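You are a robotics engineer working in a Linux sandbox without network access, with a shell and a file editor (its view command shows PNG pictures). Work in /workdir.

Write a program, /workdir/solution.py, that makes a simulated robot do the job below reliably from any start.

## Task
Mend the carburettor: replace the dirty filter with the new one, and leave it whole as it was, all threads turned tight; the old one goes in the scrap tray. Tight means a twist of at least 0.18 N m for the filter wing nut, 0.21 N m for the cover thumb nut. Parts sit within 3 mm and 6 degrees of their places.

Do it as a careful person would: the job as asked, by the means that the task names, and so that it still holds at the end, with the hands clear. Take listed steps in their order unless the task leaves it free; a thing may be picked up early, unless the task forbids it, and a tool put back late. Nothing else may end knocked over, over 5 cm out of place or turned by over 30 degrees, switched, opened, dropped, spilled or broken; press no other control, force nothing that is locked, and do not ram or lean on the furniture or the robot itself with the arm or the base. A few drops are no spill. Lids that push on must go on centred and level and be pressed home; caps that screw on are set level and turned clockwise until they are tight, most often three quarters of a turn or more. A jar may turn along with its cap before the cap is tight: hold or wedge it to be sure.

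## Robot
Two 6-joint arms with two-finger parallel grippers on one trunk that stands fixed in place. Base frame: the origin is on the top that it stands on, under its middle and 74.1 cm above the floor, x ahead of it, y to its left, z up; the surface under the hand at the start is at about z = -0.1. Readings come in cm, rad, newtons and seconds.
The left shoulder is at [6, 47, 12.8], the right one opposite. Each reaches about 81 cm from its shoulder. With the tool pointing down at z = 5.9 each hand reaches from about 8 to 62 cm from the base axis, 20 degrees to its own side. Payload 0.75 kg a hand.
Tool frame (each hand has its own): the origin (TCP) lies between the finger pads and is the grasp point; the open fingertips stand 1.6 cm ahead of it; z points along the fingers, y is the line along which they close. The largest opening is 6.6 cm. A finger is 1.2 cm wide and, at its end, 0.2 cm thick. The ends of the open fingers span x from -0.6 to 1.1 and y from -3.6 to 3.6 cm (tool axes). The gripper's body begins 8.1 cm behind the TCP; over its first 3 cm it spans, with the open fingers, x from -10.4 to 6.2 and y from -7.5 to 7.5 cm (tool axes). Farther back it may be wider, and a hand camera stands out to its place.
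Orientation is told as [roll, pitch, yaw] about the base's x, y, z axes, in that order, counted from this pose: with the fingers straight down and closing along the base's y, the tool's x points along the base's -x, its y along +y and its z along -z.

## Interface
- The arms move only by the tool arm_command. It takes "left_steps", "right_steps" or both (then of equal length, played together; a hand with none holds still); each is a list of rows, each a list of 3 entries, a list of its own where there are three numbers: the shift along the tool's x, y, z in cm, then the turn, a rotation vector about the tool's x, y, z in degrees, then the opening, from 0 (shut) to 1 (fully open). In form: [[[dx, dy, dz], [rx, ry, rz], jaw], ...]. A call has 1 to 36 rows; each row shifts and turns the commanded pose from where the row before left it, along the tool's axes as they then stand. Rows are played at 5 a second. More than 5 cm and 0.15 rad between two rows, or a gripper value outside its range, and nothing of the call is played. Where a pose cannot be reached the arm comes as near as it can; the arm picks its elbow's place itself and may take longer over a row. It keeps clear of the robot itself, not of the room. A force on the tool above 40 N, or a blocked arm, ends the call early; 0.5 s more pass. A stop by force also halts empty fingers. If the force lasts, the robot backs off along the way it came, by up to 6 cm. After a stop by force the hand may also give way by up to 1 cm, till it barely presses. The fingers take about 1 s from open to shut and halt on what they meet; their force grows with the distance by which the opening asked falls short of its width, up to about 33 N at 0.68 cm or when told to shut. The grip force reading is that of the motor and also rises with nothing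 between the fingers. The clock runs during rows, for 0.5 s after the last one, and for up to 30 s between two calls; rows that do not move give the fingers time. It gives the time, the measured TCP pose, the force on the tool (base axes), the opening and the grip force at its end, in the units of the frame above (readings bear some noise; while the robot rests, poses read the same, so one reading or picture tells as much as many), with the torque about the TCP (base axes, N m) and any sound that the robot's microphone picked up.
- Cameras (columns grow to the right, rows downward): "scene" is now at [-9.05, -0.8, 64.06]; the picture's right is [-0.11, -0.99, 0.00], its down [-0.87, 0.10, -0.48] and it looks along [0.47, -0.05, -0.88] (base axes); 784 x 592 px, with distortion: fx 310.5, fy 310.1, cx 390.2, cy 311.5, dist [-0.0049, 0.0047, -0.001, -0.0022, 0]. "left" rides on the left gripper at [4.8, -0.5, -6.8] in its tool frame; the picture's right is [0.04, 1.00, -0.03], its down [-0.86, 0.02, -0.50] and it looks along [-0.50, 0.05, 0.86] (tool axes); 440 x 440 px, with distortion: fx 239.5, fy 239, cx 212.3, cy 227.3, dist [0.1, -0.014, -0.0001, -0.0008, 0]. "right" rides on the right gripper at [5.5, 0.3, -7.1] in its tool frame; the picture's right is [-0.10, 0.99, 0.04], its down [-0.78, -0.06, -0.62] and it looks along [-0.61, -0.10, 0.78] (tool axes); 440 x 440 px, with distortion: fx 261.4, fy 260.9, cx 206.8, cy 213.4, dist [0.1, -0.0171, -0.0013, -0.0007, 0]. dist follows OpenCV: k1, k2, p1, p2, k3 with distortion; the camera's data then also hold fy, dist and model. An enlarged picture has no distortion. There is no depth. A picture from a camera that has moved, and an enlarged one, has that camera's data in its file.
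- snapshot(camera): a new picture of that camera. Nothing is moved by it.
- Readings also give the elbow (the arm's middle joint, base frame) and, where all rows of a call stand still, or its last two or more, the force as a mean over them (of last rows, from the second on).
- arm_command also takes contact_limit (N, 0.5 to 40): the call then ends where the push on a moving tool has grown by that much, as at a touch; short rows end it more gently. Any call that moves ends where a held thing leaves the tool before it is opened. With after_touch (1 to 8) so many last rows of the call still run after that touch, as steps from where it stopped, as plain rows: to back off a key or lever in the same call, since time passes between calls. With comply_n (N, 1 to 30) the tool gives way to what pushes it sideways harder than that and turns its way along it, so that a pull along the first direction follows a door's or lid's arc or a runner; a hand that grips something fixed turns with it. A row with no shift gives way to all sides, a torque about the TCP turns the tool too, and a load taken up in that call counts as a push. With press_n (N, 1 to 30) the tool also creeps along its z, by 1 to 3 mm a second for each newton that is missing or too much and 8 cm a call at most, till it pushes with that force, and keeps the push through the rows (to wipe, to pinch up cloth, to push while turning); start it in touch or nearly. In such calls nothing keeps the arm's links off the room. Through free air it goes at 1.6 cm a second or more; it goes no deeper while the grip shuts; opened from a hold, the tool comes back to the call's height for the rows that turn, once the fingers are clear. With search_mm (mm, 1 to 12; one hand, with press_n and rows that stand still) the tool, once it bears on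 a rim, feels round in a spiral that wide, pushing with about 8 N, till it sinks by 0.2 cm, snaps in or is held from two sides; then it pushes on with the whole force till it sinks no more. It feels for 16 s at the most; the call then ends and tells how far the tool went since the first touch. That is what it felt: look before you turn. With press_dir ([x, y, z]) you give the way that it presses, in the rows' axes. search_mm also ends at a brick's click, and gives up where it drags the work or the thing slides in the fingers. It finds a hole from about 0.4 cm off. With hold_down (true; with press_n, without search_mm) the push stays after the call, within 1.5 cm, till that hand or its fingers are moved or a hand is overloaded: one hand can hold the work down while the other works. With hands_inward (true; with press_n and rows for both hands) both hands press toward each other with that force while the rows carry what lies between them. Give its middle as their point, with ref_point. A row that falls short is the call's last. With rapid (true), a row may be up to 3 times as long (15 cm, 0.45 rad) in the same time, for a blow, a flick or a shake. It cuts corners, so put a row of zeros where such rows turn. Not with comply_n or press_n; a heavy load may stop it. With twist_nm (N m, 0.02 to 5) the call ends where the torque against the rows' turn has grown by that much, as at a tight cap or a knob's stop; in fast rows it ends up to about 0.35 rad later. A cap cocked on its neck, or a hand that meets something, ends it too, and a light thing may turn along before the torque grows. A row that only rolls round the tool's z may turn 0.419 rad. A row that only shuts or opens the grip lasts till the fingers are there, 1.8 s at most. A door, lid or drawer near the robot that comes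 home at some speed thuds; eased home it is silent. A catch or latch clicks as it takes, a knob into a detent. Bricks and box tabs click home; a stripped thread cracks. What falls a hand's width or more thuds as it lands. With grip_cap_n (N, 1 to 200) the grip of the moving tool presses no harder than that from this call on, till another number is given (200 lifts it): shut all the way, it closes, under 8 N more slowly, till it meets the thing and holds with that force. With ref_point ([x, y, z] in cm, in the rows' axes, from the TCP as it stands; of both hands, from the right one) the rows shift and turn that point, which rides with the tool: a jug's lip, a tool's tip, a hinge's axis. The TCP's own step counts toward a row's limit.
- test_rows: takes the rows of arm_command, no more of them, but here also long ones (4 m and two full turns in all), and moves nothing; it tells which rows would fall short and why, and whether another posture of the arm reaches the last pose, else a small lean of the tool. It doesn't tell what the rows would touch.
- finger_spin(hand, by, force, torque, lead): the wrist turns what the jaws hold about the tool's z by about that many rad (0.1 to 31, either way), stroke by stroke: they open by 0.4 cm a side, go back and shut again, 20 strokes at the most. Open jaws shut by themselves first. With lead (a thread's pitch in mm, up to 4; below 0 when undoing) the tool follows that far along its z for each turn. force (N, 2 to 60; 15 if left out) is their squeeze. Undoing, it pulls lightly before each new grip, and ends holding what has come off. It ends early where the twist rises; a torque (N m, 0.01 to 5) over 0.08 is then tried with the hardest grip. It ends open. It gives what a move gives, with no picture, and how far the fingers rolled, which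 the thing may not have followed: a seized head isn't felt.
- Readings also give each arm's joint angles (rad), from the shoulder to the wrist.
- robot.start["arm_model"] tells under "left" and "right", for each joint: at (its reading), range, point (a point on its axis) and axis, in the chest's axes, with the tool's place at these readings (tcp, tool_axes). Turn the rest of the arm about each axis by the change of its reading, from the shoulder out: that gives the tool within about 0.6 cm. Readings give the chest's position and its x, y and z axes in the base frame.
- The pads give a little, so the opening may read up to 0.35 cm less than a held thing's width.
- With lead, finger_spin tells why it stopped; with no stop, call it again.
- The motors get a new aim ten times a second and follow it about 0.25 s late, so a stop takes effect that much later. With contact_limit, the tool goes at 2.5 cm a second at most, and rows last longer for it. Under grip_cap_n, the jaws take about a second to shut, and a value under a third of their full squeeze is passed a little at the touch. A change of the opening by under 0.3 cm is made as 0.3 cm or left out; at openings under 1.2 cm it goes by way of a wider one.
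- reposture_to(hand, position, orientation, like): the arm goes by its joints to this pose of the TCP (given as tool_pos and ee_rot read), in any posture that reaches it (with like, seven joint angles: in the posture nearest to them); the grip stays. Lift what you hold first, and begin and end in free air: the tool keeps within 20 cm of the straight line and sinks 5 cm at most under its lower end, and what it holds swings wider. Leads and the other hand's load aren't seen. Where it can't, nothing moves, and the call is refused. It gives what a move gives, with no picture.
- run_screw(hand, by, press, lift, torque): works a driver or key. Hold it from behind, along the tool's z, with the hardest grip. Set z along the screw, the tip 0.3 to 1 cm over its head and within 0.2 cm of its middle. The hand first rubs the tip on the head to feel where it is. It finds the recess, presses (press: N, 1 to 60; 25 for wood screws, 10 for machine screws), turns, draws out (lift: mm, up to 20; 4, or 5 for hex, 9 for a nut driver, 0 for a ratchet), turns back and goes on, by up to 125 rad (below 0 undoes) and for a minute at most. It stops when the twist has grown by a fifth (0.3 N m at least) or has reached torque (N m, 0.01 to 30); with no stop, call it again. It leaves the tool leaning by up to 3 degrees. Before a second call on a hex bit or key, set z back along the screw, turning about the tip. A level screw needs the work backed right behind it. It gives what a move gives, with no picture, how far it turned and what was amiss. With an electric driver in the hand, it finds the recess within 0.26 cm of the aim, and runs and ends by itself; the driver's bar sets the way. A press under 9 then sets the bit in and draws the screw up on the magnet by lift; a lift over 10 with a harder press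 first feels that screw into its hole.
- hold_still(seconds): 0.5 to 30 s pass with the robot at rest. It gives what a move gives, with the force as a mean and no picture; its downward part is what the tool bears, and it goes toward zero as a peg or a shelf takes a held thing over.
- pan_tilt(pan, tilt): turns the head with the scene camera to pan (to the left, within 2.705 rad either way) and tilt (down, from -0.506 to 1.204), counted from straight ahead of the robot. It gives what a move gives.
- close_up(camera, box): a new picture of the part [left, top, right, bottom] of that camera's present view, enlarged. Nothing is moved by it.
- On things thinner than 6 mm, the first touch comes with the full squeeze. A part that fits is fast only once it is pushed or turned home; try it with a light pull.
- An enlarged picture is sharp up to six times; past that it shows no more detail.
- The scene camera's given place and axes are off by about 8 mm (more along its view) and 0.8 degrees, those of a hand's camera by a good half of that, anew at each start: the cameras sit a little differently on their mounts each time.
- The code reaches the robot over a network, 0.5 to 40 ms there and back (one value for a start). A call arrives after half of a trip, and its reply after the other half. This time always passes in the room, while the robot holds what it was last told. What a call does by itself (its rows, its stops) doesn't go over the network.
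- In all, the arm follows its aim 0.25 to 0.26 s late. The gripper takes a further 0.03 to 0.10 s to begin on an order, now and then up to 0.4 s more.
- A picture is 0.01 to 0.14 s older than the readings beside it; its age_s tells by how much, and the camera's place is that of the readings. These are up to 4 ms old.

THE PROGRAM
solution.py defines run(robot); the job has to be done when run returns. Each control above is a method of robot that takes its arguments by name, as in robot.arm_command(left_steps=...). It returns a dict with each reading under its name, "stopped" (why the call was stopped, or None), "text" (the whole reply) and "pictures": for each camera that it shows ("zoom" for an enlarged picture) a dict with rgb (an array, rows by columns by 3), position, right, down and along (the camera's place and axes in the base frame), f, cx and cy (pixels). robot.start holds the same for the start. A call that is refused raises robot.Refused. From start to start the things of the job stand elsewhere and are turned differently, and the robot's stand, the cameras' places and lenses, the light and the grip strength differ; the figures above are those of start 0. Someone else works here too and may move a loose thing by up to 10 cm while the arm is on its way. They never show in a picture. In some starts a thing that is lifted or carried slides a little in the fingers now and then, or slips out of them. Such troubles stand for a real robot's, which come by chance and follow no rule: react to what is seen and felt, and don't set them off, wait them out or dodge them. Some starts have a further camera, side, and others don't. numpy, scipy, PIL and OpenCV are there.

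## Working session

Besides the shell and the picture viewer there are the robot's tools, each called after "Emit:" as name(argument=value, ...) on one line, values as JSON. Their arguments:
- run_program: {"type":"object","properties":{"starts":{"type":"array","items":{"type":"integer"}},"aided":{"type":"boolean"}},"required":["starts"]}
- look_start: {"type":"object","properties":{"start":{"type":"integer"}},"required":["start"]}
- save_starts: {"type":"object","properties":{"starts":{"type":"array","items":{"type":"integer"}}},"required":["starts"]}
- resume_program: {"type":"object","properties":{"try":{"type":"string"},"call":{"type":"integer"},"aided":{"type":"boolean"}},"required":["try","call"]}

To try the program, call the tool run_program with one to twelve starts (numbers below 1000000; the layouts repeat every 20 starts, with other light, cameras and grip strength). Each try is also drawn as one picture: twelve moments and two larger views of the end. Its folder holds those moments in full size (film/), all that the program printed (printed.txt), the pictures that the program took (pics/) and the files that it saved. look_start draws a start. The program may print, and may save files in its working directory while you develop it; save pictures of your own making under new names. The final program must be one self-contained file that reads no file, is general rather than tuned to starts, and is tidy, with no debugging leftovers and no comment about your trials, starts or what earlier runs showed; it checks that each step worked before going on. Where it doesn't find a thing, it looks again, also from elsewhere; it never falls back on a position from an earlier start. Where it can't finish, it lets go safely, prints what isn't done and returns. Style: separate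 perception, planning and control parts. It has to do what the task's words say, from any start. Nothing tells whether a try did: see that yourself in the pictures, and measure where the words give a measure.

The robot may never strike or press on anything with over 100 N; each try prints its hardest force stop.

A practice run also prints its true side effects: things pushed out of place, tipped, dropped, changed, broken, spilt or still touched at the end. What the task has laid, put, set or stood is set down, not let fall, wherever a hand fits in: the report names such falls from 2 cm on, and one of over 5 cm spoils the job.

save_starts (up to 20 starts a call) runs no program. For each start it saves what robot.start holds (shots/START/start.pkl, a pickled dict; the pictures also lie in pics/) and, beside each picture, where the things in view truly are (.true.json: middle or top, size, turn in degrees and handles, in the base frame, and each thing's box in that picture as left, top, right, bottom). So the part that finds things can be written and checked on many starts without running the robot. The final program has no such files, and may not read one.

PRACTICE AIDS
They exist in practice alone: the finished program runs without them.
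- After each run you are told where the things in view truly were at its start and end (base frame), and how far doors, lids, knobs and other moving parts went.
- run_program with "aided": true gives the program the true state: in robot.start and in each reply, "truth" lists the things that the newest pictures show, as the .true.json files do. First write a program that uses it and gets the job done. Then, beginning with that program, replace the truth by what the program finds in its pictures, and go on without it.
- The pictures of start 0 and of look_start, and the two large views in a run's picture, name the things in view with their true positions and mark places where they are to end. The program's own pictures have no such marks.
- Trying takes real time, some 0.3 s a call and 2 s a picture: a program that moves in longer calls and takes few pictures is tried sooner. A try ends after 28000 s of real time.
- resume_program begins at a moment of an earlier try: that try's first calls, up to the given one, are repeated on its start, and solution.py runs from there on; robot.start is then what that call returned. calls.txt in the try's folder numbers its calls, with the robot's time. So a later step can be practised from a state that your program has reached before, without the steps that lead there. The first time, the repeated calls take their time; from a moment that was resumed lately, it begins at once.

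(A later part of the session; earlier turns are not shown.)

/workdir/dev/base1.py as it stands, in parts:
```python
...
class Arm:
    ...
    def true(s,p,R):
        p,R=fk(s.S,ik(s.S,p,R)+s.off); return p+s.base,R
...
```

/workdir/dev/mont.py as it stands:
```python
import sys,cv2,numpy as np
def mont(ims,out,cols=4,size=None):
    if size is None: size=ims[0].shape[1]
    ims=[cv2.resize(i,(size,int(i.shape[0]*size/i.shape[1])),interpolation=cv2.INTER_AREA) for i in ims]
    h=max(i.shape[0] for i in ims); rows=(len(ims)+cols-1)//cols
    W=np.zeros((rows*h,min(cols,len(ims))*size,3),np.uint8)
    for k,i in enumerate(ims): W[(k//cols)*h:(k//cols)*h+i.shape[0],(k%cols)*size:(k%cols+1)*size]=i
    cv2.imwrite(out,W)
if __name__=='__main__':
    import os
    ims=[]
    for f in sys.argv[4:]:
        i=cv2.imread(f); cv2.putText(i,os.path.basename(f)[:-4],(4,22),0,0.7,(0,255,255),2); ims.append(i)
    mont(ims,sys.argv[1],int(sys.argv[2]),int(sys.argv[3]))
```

View /tmp/m.png

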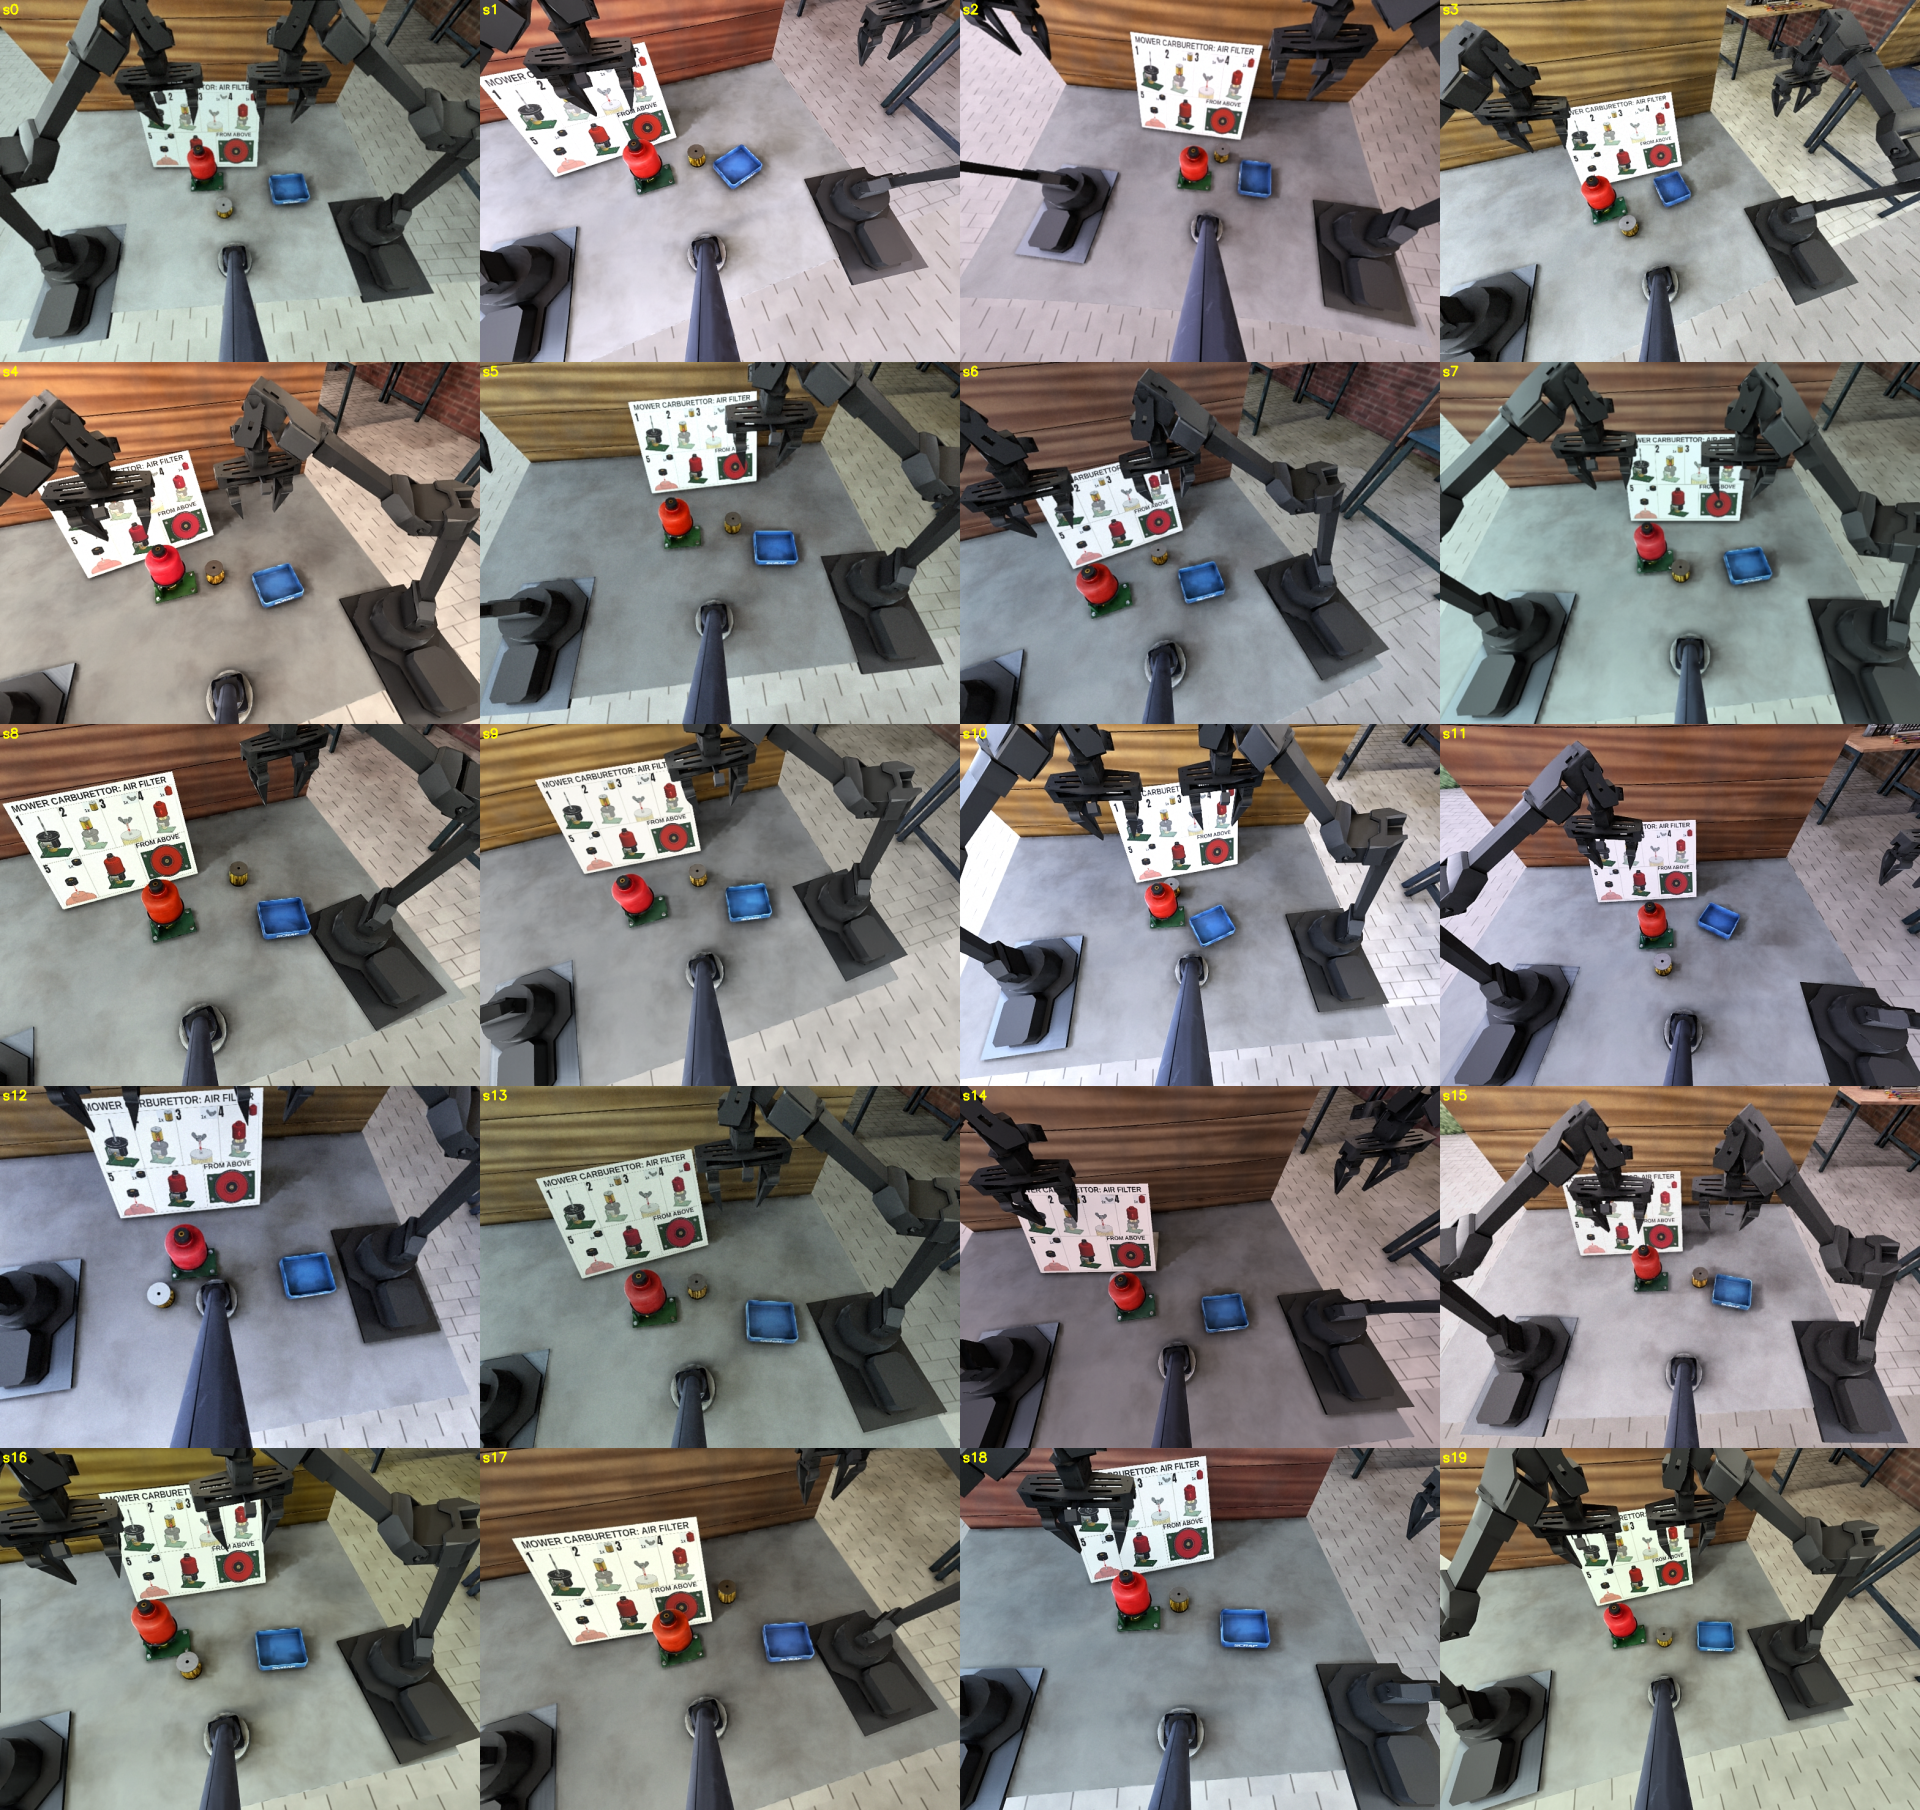

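```bash
cd /workdir && cat > dev/layouts.py <<'E'
import json,numpy as np,pickle,glob
def truth(i):
    d={}
    for k in (i%20,i%20+20):
        for f in glob.glob(f'/workdir/shots/{k}/pics/*.true.json'):
            for x in json.load(open(f))['things']:
                if 'centre' in x: d.setdefault(x['name'],x)
    return d
if __name__=='__main__':
  for i in range(20):
    d=truth(i)
    s=pickle.load(open(f'shots/{i}/start.pkl','rb'))
    def f(n):
        if n not in d: return n+' none'
        c=np.array(d[n]['centre']); return f"({c[0]:5.1f},{c[1]:5.1f}) L{np.hypot(c[0]-6,c[1]-47):3.0f} R{np.hypot(c[0]-6,c[1]+47):3.0f}"
    l=d.get('leaflet')
    print(f'{i:2d}','carb',f('filter cover'),'| new',f('new filter'),'| tray',f('scrap tray'),d['scrap tray']['yaw'],'| leaf',l and (l['centre'][:2],l['yaw']),len(s['pictures']),d['scrap tray']['foot_top_z'][0])
E
python dev/layouts.py; for r in 007 008 009 010 011 012 013 014 015; do echo $r $(ls runs/${r}_start0/pics/*.png | xargs -n1 basename | tr '\n' ' '); done
```

```text
 0 carb ( 30.7,  7.7) L 46 R 60 | new ( 17.5,  2.0) L 46 R 50 | tray ( 23.3,-22.6) L 72 R 30 -91.0 | leaf ([47.5, 7.2], -96.0) 3 -0.1
 1 carb ( 27.9, 12.6) L 41 R 63 | new ( 32.0, -2.8) L 56 R 51 | tray ( 25.8,-15.4) L 65 R 37 -65.0 | leaf ([49.1, 25.4], -79.0) 3 -0.5
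 2 carb ( 18.1,  6.9) L 42 R 55 | new ( 29.7, -1.9) L 54 R 51 | tray ( 21.4,-15.1) L 64 R 35 180.0 | leaf ([48.8, 12.1], -90.0) 3 -0.6
 3 carb ( 30.2, 13.1) L 42 R 65 | new ( 20.4,  6.4) L 43 R 55 | tray ( 32.5,-11.8) L 64 R 44 -171.0 | leaf ([53.0, 1.7], -88.0) 3 -0.7
 4 carb ( 32.7, 11.5) L 44 R 64 | new ( 33.1, -1.1) L 55 R 53 | tray ( 25.2,-19.3) L 69 R 34 -85.0 | leaf ([56.1, 19.6], -78.0) 3 -0.7
 5 carb ( 28.4,  9.1) L 44 R 60 | new ( 30.7, -8.7) L 61 R 46 | tray ( 20.7,-21.4) L 70 R 30 -95.0 | leaf ([60.2, 0.6], -86.0) 3 -0.3
 6 carb ( 22.9, 12.0) L 39 R 61 | new ( 32.5, -6.6) L 60 R 48 | tray ( 18.4,-17.0) L 65 R 32 -94.0 | leaf ([49.9, 3.2], -85.0) 3 -0.5
 7 carb ( 29.1, 12.2) L 42 R 64 | new ( 24.2,  3.3) L 47 R 53 | tray ( 27.5,-18.4) L 69 R 36 -79.0 | leaf ([56.8, 2.7], -89.0) 3 -0.8
 8 carb ( 29.7, -1.1) L 54 R 52 | new ( 37.3,-25.4) L 79 R 38 | tray ( 18.4,-30.8) L 79 R 20 -106.0 | leaf None 4 -0.3
 9 carb ( 24.6, 12.0) L 40 R 62 | new ( 30.1, -7.1) L 59 R 47 | tray ( 15.8,-19.3) L 67 R 29 -102.0 | leaf ([53.6, 8.5], -96.0) 3 -0.2
10 carb ( 20.6,  7.1) L 42 R 56 | new ( 31.0,  4.5) L 49 R 57 | tray ( 14.9, -8.4) L 56 R 40 109.0 | leaf ([49.0, -1.2], -83.0) 4 -0.8
11 carb ( 29.2, 11.8) L 42 R 63 | new ( 18.1,  7.8) L 41 R 56 | tray ( 38.1,-11.5) L 67 R 48 63.0 | leaf ([57.5, 19.6], -82.0) 3 -0.1
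12 carb ( 11.5,  5.3) L 42 R 53 | new (  3.0, 13.8) L 33 R 61 | tray (  3.7,-25.0) L 72 R 22 -90.0 | leaf ([37.9, 4.6], -90.0) 4 -0.6
13 carb ( 22.2,  8.0) L 42 R 57 | new ( 26.7, -5.1) L 56 R 47 | tray ( 12.9,-23.5) L 71 R 24 -104.0 | leaf ([50.3, 10.4], -82.0) 3 -0.2
007 000_left.png 000_right.png 000_scene.png 018_right.png 019_zoom.png 020_left.png 021_zoom.png 031_right.png 032_zoom.png 033_left.png 034_zoom.png 037_right.png 038_zoom.png 039_left.png 040_zoom.png 043_right.png 044_zoom.png 046_right.png 047_zoom.png
008 039_right.png 040_zoom.png 047_right.png 048_zoom.png 057_right.png 058_zoom.png 067_right.png 068_zoom.png 077_right.png 078_zoom.png 087_right.png 088_zoom.png 090_right.png 091_zoom.png 093_right.png 094_zoom.png 095_left.png 096_zoom.png
009 097_scene.png 098_zoom.png 109_left.png 110_zoom.png 115_left.png 116_zoom.png 124_left.png 125_zoom.png 137_right.png 138_zoom.png 140_left.png 141_zoom.png 144_right.png 145_zoom.png 150_right.png 151_zoom.png 153_right.png 154_zoom.png 166_left.png 167_zoom.png 172_left.png 173_zoom.png 174_scene.png 175_zoom.png 176_right.png 177_zoom.png 184_left.png 185_zoom.png
010 199_right.png 200_zoom.png 201_left.png 202_zoom.png 204_right.png 205_zoom.png 206_left.png 207_zoom.png 210_right.png 211_zoom.png 216_left.png 217_zoom.png 225_left.png 226_zoom.png 234_left.png 235_zoom.png 243_left.png 244_zoom.png 252_left.png 253_zoom.png 261_left.png 262_zoom.png 270_left.png 271_zoom.png 278_left.png 279_zoom.png 287_left.png 288_zoom.png 296_left.png 297_zoom.png 301_right.png 302_zoom.png 304_right.png 305_zoom.png 307_right.png 308_zoom.png 310_right.png 311_zoom.png 312_left.png 313_zoom.png
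011 307_left.png 308_zoom.png 316_left.png 317_zoom.png 324_left.png 325_zoom.png 329_right.png 330_zoom.png 332_right.png 333_zoom.png 335_right.png 336_zoom.png 338_right.png 339_zoom.png 340_left.png 341_zoom.png 344_right.png 345_zoom.png 361_left.png 362_zoom.png 367_left.png 368_zoom.png 380_right.png 381_zoom.png 382_left.png 383_zoom.png 390_right.png 391_zoom.png 392_left.png 393_zoom.png 407_left.png 408_zoom.png 409_scene.png 410_zoom.png 411_right.png 412_zoom.png 418_left.png 419_zoom.png
012 423_left.png 437_right.png 438_zoom.png 439_left.png 440_zoom.png 472_left.png 483_left.png 484_zoom.png
013 486_left.png 664_right.png 665_zoom.png
014 673_left.png
015 1009_left.png 1010_zoom.png 1011_right.png 1012_zoom.png 744_left.png 765_left.png 875_left.png 876_zoom.png 883_left.pngTraceback (most recent call last):
  File "/workdir/dev/layouts.py", line 17, in <module>
    print(f'{i:2d}','carb',f('filter cover'),'| new',f('new filter'),'| tray',f('scrap tray'),d['scrap tray']['yaw'],'| leaf',l and (l['centre'][:2],l['yaw']),len(s['pictures']),d['scrap tray']['foot_top_z'][0])
                                                                                              ~^^^^^^^^^^^^^^
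KeyError: 'scrap tray'
```

```bash
cd /workdir && sed -i "s/d\['scrap tray'\]\['yaw'\]/d.get('scrap tray',{}).get('yaw')/; s/d\['scrap tray'\]\['foot_top_z'\]\[0\]/round(d['filter cover']['foot_top_z'][0]-8.8,1)/" dev/layouts.py && python dev/layouts.py | tail -7; cd runs; python ../dev/mont.py /tmp/m.png 5 400 007_start0/pics/{020_left,021_zoom,033_left,034_zoom,039_left,040_zoom}.png 008_start0/pics/{095_left,096_zoom}.png 009_start0/pics/{109_left,110_zoom,115_left,116_zoom,124_left,125_zoom,140_left,141_zoom,166_left,167_zoom,172_left,173_zoom,184_left,185_zoom}.png 010_start0/pics/{201_left,202_zoom,207_zoom}.png
```

```text
13 carb ( 22.2,  8.0) L 42 R 57 | new ( 26.7, -5.1) L 56 R 47 | tray ( 12.9,-23.5) L 71 R 24 -104.0 | leaf ([50.3, 10.4], -82.0) 3 -0.2
14 carb ( 18.8, 12.0) L 37 R 60 | new ( 27.3, 16.9) L 37 R 67 | tray scrap tray none None | leaf ([43.9, 24.7], -96.0) 3 -0.8
15 carb ( 31.4, 12.7) L 43 R 65 | new ( 31.8, -5.3) L 58 R 49 | tray ( 26.9,-16.8) L 67 R 37 -101.0 | leaf ([54.3, 22.9], -86.0) 4 -0.3
16 carb ( 29.1, 10.8) L 43 R 62 | new ( 19.6,  5.6) L 44 R 54 | tray ( 18.4,-19.5) L 68 R 30 -100.0 | leaf ([54.9, -3.1], -95.0) 3 -0.7
17 carb ( 21.4,  1.9) L 48 R 51 | new ( 35.5,-17.2) L 71 R 42 | tray ( 13.5,-28.6) L 76 R 20 -104.0 | leaf None 3 -0.1
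18 carb ( 32.1, 12.5) L 43 R 65 | new ( 36.8,  0.6) L 56 R 57 | tray ( 27.5,-17.9) L 68 R 36 -93.0 | leaf ([60.4, 11.3], -76.0) 4 -0.7
19 carb ( 24.0,  9.4) L 42 R 59 | new ( 19.4, -3.6) L 52 R 45 | tray ( 16.3,-22.4) L 70 R 27 -105.0 | leaf ([52.0, 0.4], -86.0) 3 -0.7
```

View /tmp/m.png

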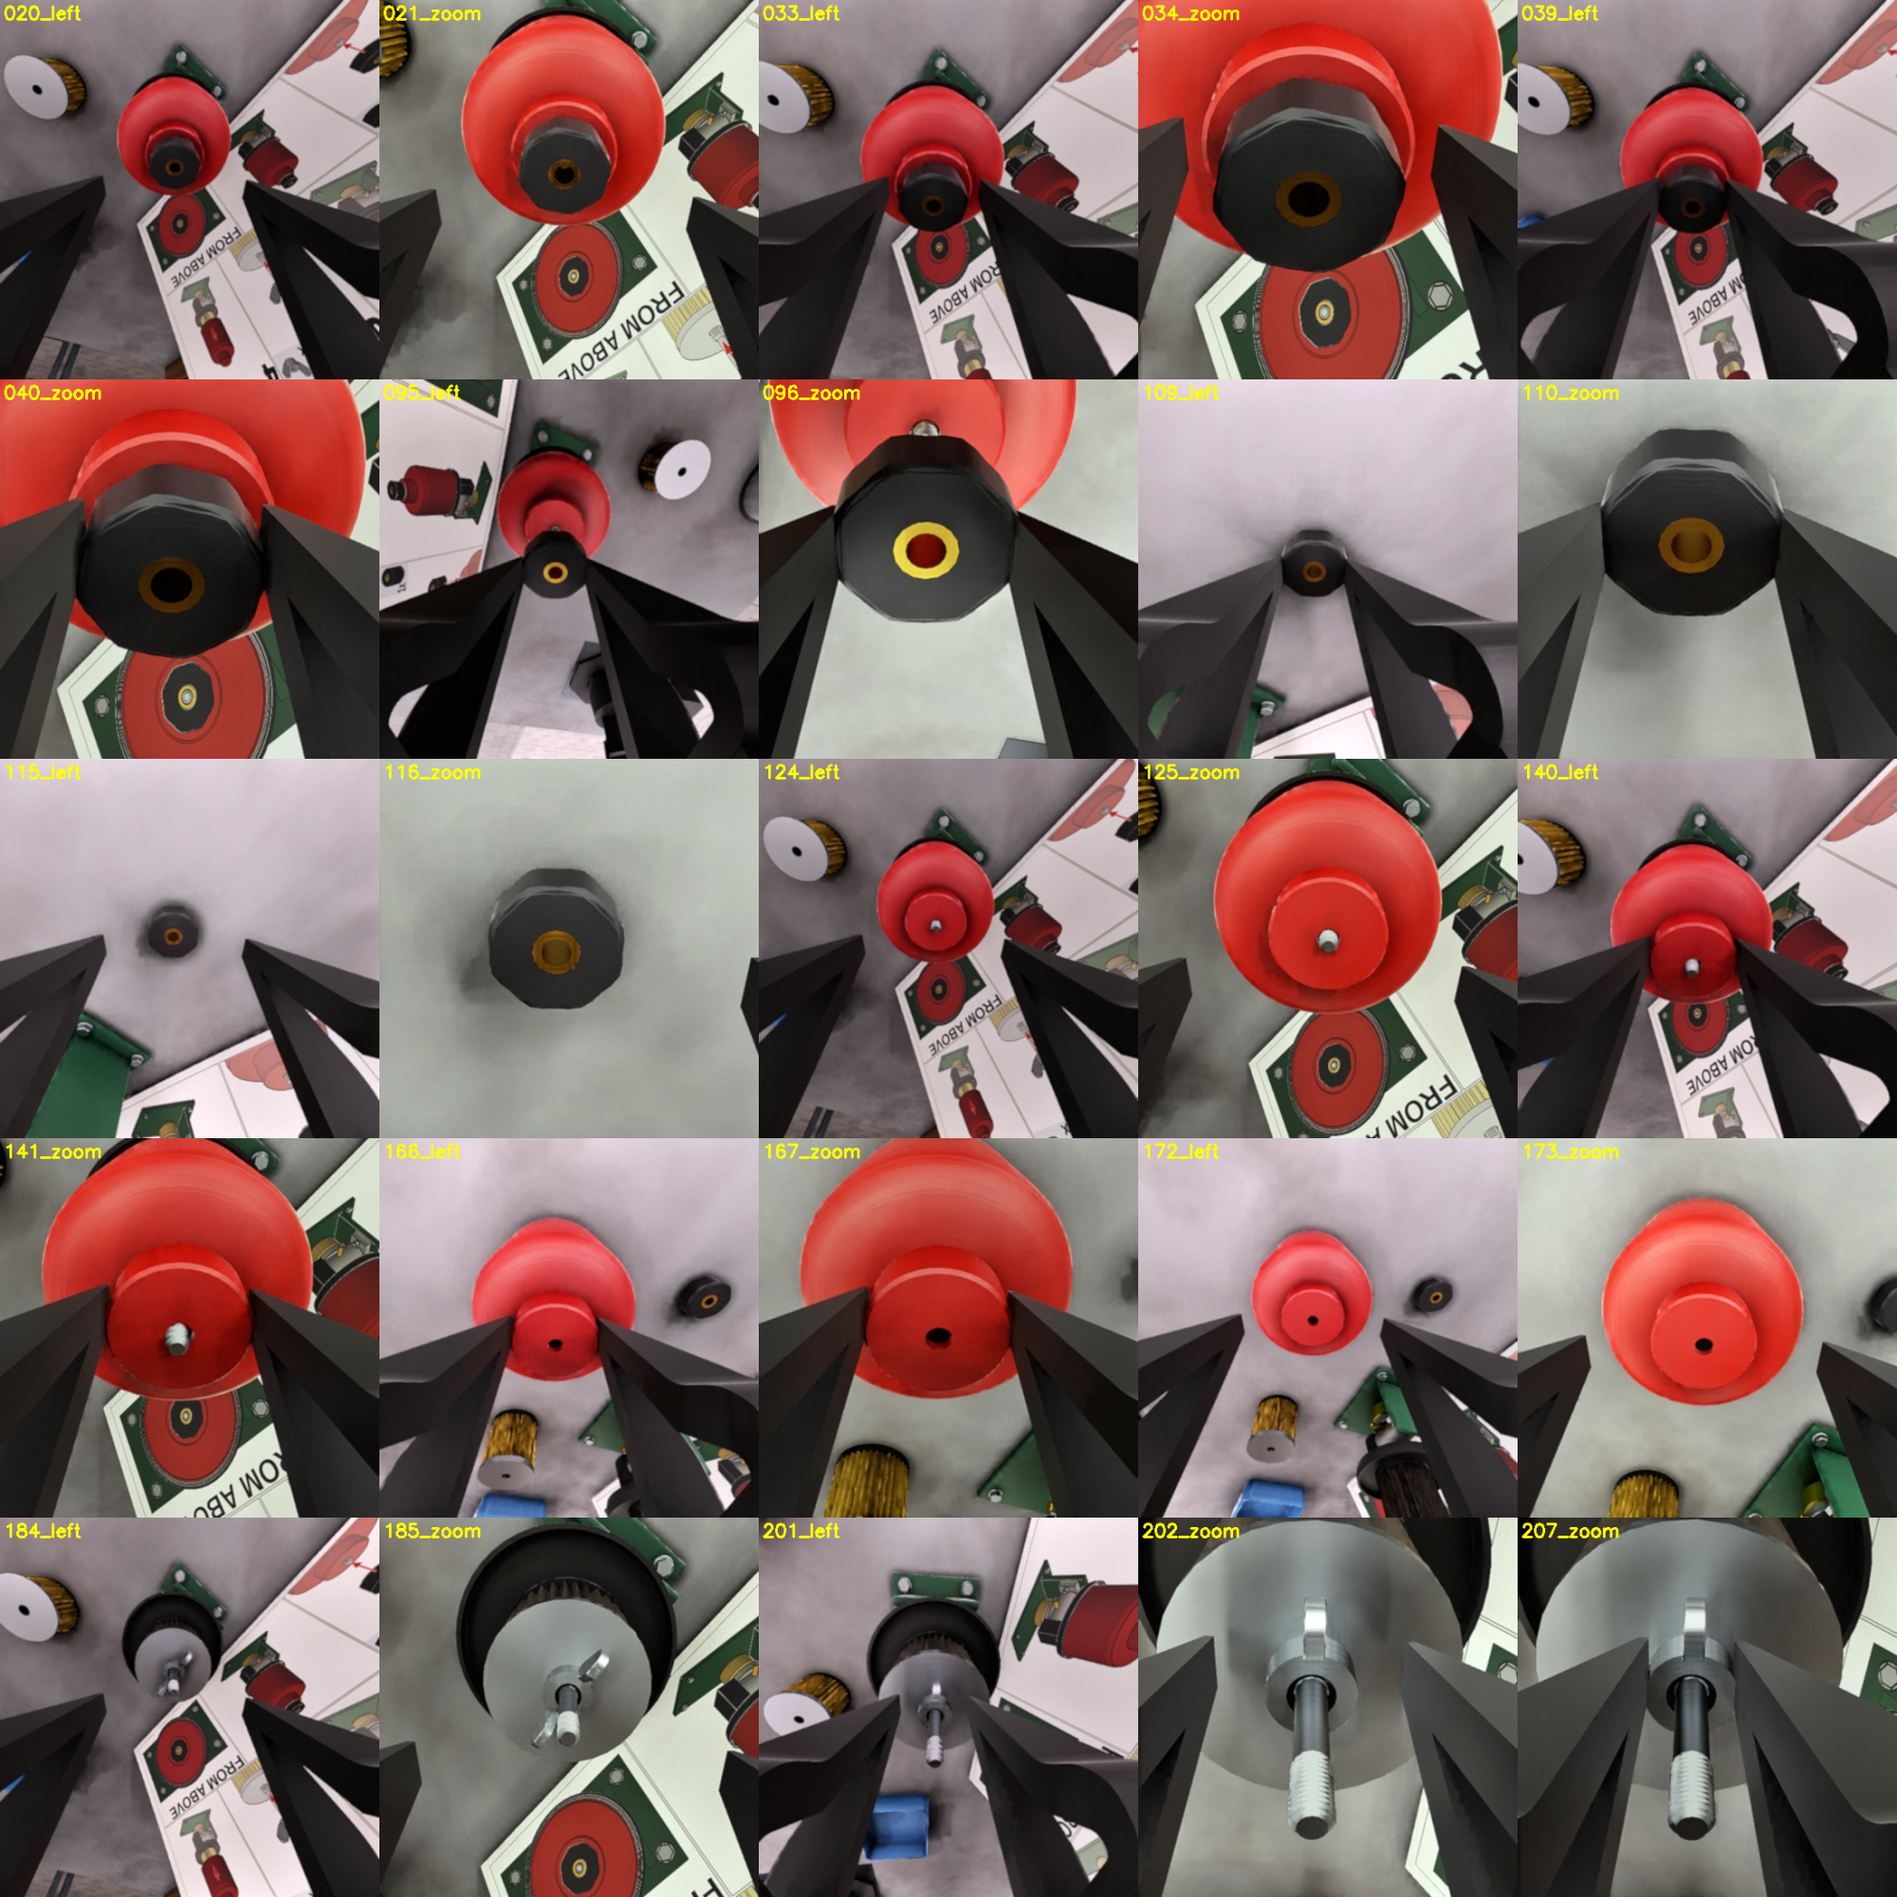

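```bash
cd /workdir/runs; python ../dev/mont.py /tmp/m.png 5 380 011_start0/pics/{325_zoom,341_zoom,362_zoom,367_left,368_zoom,383_zoom,393_zoom,407_left,408_zoom,419_zoom,410_zoom,412_zoom}.png 012_start0/pics/{423_left,438_zoom,440_zoom,484_zoom}.png 015_start0/pics/{744_left,765_left,876_zoom,1012_zoom}.png
```

```text
(no output)
```

View /tmp/m.png

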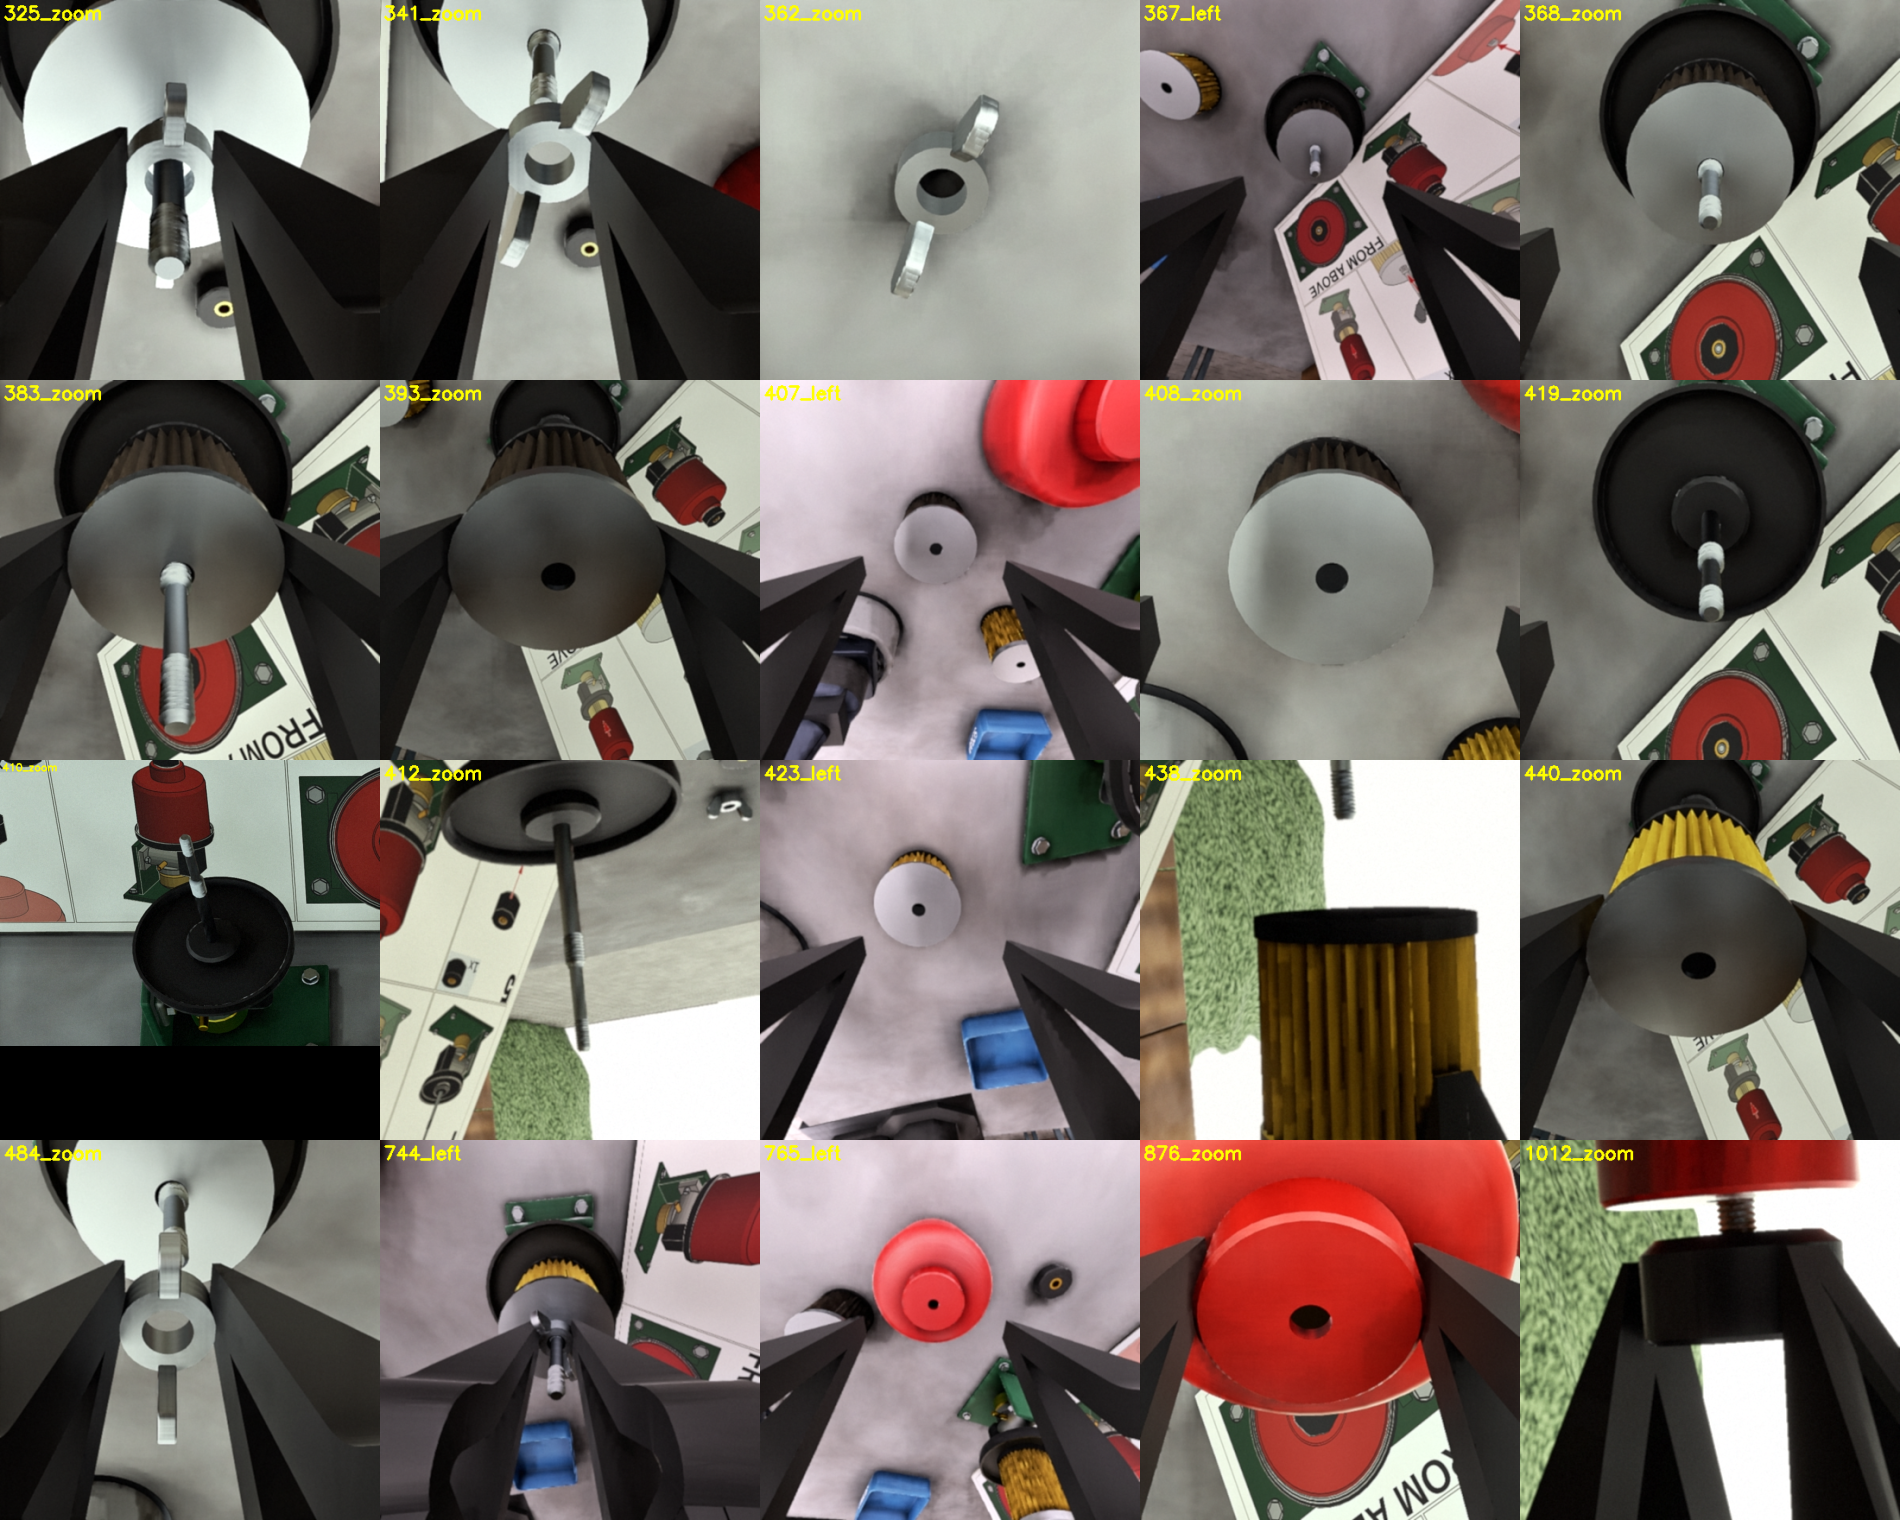

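```bash
cd /workdir; cat dev/plotfr.py; ls runs/006_start0; sed -n '/^def run/,$p' runs/006_start0/solution.py 2>/dev/null | head -40; python dev/plotfr.py; ls -t /tmp/*.png | head -2; cat runs/011_start0/pics/362_zoom.json; python -c "
import pickle;s=pickle.load(open('shots/0/start.pkl','rb'));print({k:v for k,v in s['pictures']['left'].items() if k!='rgb'}); print(s['arm_model'])"
```

```text
import numpy as np,pickle,cv2
W=np.full((3*260,6*250,3),255,np.uint8)
for r,s in enumerate((0,6,14)):
    L=pickle.load(open(f'runs/006_start{s}/log.pkl','rb'))
    C=np.array([l[0] for l in L]);Q=np.array([l[1] for l in L])
    for j in range(6):
        m=C[:,j].mean()
        for y in (-20,-10,0,10,20): cv2.line(W,(j*250+5,r*260+130-y*4),(j*250+240,r*260+130-y*4),(220,220,220))
        for D,col in((C,(255,0,0)),(Q,(0,0,255))):
            pts=np.c_[j*250+5+np.arange(len(D))*3,r*260+130-(D[:,j]-m)*4000]
            cv2.polylines(W,[(pts*16).astype(np.int32)],False,col,1,cv2.LINE_AA,4)
cv2.imwrite('/tmp/a.png',W)
calls.txt
film
film.png
log.pkl
log.txt
pics
printed.txt
solution.py
def run(robot):
    so=sys.stdout; sys.stdout=open('log.txt','w')
    A=Arm(robot,'left'); B=Arm(robot,'right'); log=[]
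    B.move([30,-45,32])
    c=np.array(truth(robot.start,'cover thumb nut')['centre'])
    P=c+[0,0,6]
    A.move(P+[0,0,2],yawR(-50)); A.move(P,still=2)
    q=ik(A.cp,A.cR)
    def step(d,**k):
        nonlocal q
        q=q+d; p,R,_=fk(q); A.move(p,R,**k); log.append((q,ik(A.p,A.R),A.r['left_ft_force']))
    step(0)
    for pat in ([1,1,-1,1,1,1],[1,1,1,-1,-1,1]):
        for s,n in ((-1,10),(1,14),(-1,12)):
            for i in range(n): step(s*.003*np.array(pat))
    for i in range(4): step(0,still=5)
    pickle.dump(log,open('log.pkl','wb')); sys.stdout.close(); sys.stdout=so
/tmp/a.png
/tmp/m.png
{"position": [25.72, 35.37, 12.98], "right": [0.4967, 0.8654, 0.0659], "down": [0.7474, -0.465, 0.4745], "along": [0.4413, -0.1864, -0.8778], "f": 922.7, "cx": 241.7, "cy": 338.6, "age_s": 0.095}{'position': array([22.48,  9.63, 41.05]), 'right': array([-0.0428,  0.9978,  0.0501]), 'down': array([0.8687, 0.0124, 0.4953]), 'along': array([ 0.4935,  0.0647, -0.8673]), 'f': 239.5, 'cx': 212.3, 'cy': 227.3, 'fy': 239.0, 'dist': array([ 0.1   , -0.014 , -0.0001, -0.0008,  0.    ]), 'model': 'radial', 'age_s': 0.077}
{'left': {'at': [1.04894, 0.43389, 0.00017, 0.54315, 0.0007, 2.18637, 1.04441], 'range': [[-3.05433, 3.05433], [-1.81514, 1.22173], [0.0, 0.0], [0.03491, 3.10669], [-3.05433, 3.05433], [-1.8326, 2.19911], [-3.05433, 3.05433]], 'point': [[6.0, 47.0, -4.8], [6.0, 47.0, 0.0], [6.0, 47.0, 0.0], [14.98, 31.38, 24.72], [23.24, 17.01, 35.91], [27.37, 9.83, 41.51], [27.26, 10.02, 31.04]], 'axis': [[0.0, 0.0, -1.0], [0.8669, 0.4985, 0.0], [0.0, 0.0, 0.0], [0.8669, 0.4985, 0.0], [-0.4131, 0.7185, -0.5596], [0.8671, 0.4981, -0.0007], [0.0113, -0.0184, 0.9998]], 'slides': [False, False, False, False, False, False, False], 'tcp': [27.16, 10.2, 21.54], 'tool_axes': [[-0.9999, 0.004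, 0.0106], [0.0042, 0.9998, 0.0184], [-0.0105, 0.0184, -0.9998]]}, 'right': {'at': [1.04074, 0.22567, 0.0, 0.87546, 0.0014, 2.0628, 1.03481], 'range': [[-3.05433, 3.05433], [-1.81514, 1.22173], [0.0, 0.0], [0.03491, 3.10669], [-3.05433, 3.05433], [-1.8326, 2.19911], [-3.05433, 3.05433]], 'point': [[6.0, -47.0, -4.8], [6.0, -47.0, 0.0], [6.0, -47.0, 0.0], [12.33, -36.2, 27.91], [21.35, -20.81, 36.96], [25.85, -13.12, 41.49], [25.72, -13.31, 31.01]], 'axis': [[0.0, 0.0, 1.0], [-0.8628, 0.5055, 0.0], [0.0, 0.0, 0.0], [-0.8628, 0.5055, 0.0], [0.4508, 0.7694, 0.4526], [-0.8631, 0.505, 0.0013], [-0.0124, -0.0186, -0.9998]], 'slides': [False, False, False, False, False, False, False], 'tcp': [25.61, -13.49, 21.52], 'tool_axes': [[-0.9999, -0.0058, 0.0117], [-0.006, 0.9998, -0.0185], [-0.0116, -0.0186, -0.9998]]}}
```

View /tmp/a.png

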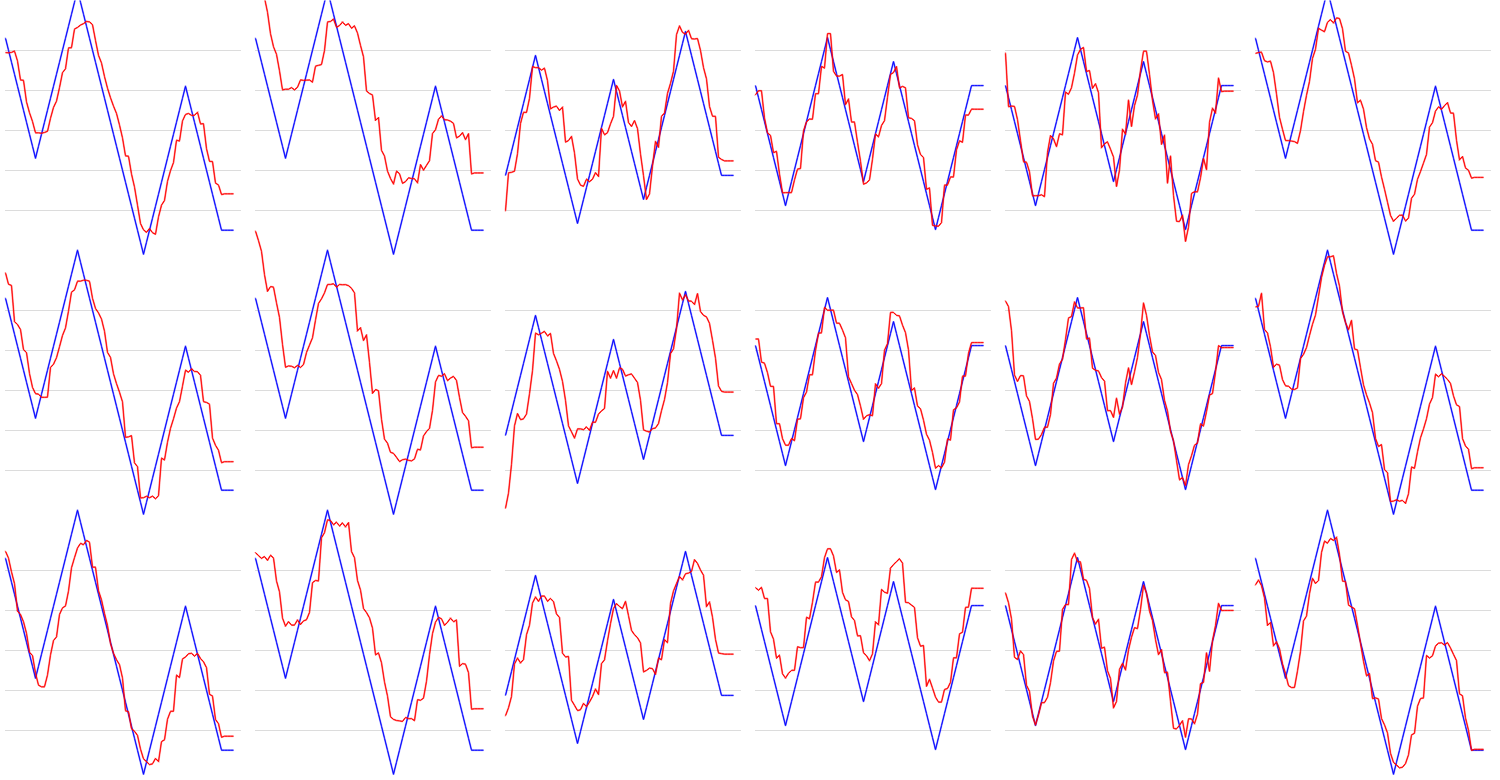

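```bash
cd /workdir; ls runs/015_start0/film runs/011_start0/film; ls shots/*/pics/*side.png
```

```text
runs/011_start0/film:
00_155s.png
01_173s.png
02_182s.png
03_203s.png
04_215s.png
05_239s.png
06_253s.png
07_282s.png
08_298s.png
09_331s.png
10_350s.png
11_365s.png

runs/015_start0/film:
00_578s.png
01_609s.png
02_642s.png
03_676s.png
04_712s.png
05_750s.png
06_797s.png
07_840s.png
08_885s.png
09_932s.png
10_984s.png
11_1017s.png
shots/10/pics/000_side.png
shots/12/pics/000_side.png
shots/15/pics/000_side.png
shots/18/pics/000_side.png
shots/23/pics/000_side.png
shots/25/pics/000_side.png
shots/28/pics/000_side.png
shots/29/pics/000_side.png
shots/32/pics/000_side.png
shots/33/pics/000_side.png
shots/34/pics/000_side.png
shots/37/pics/000_side.png
shots/8/pics/000_side.png
```

```bash
cd /workdir; for i in 10 12 15 18 23 25; do cp shots/$i/pics/000_side.png /tmp/side$i.png; done; cp shots/15/pics/000_scene.png /tmp/sc15.png; cp shots/10/pics/000_scene.png /tmp/sc10.png;  python dev/mont.py /tmp/m.png 3 640 /tmp/side{10,12,15,18}.png /tmp/sc15.png runs/011_start0/film/05_239s.png
```

```text
(no output)
```

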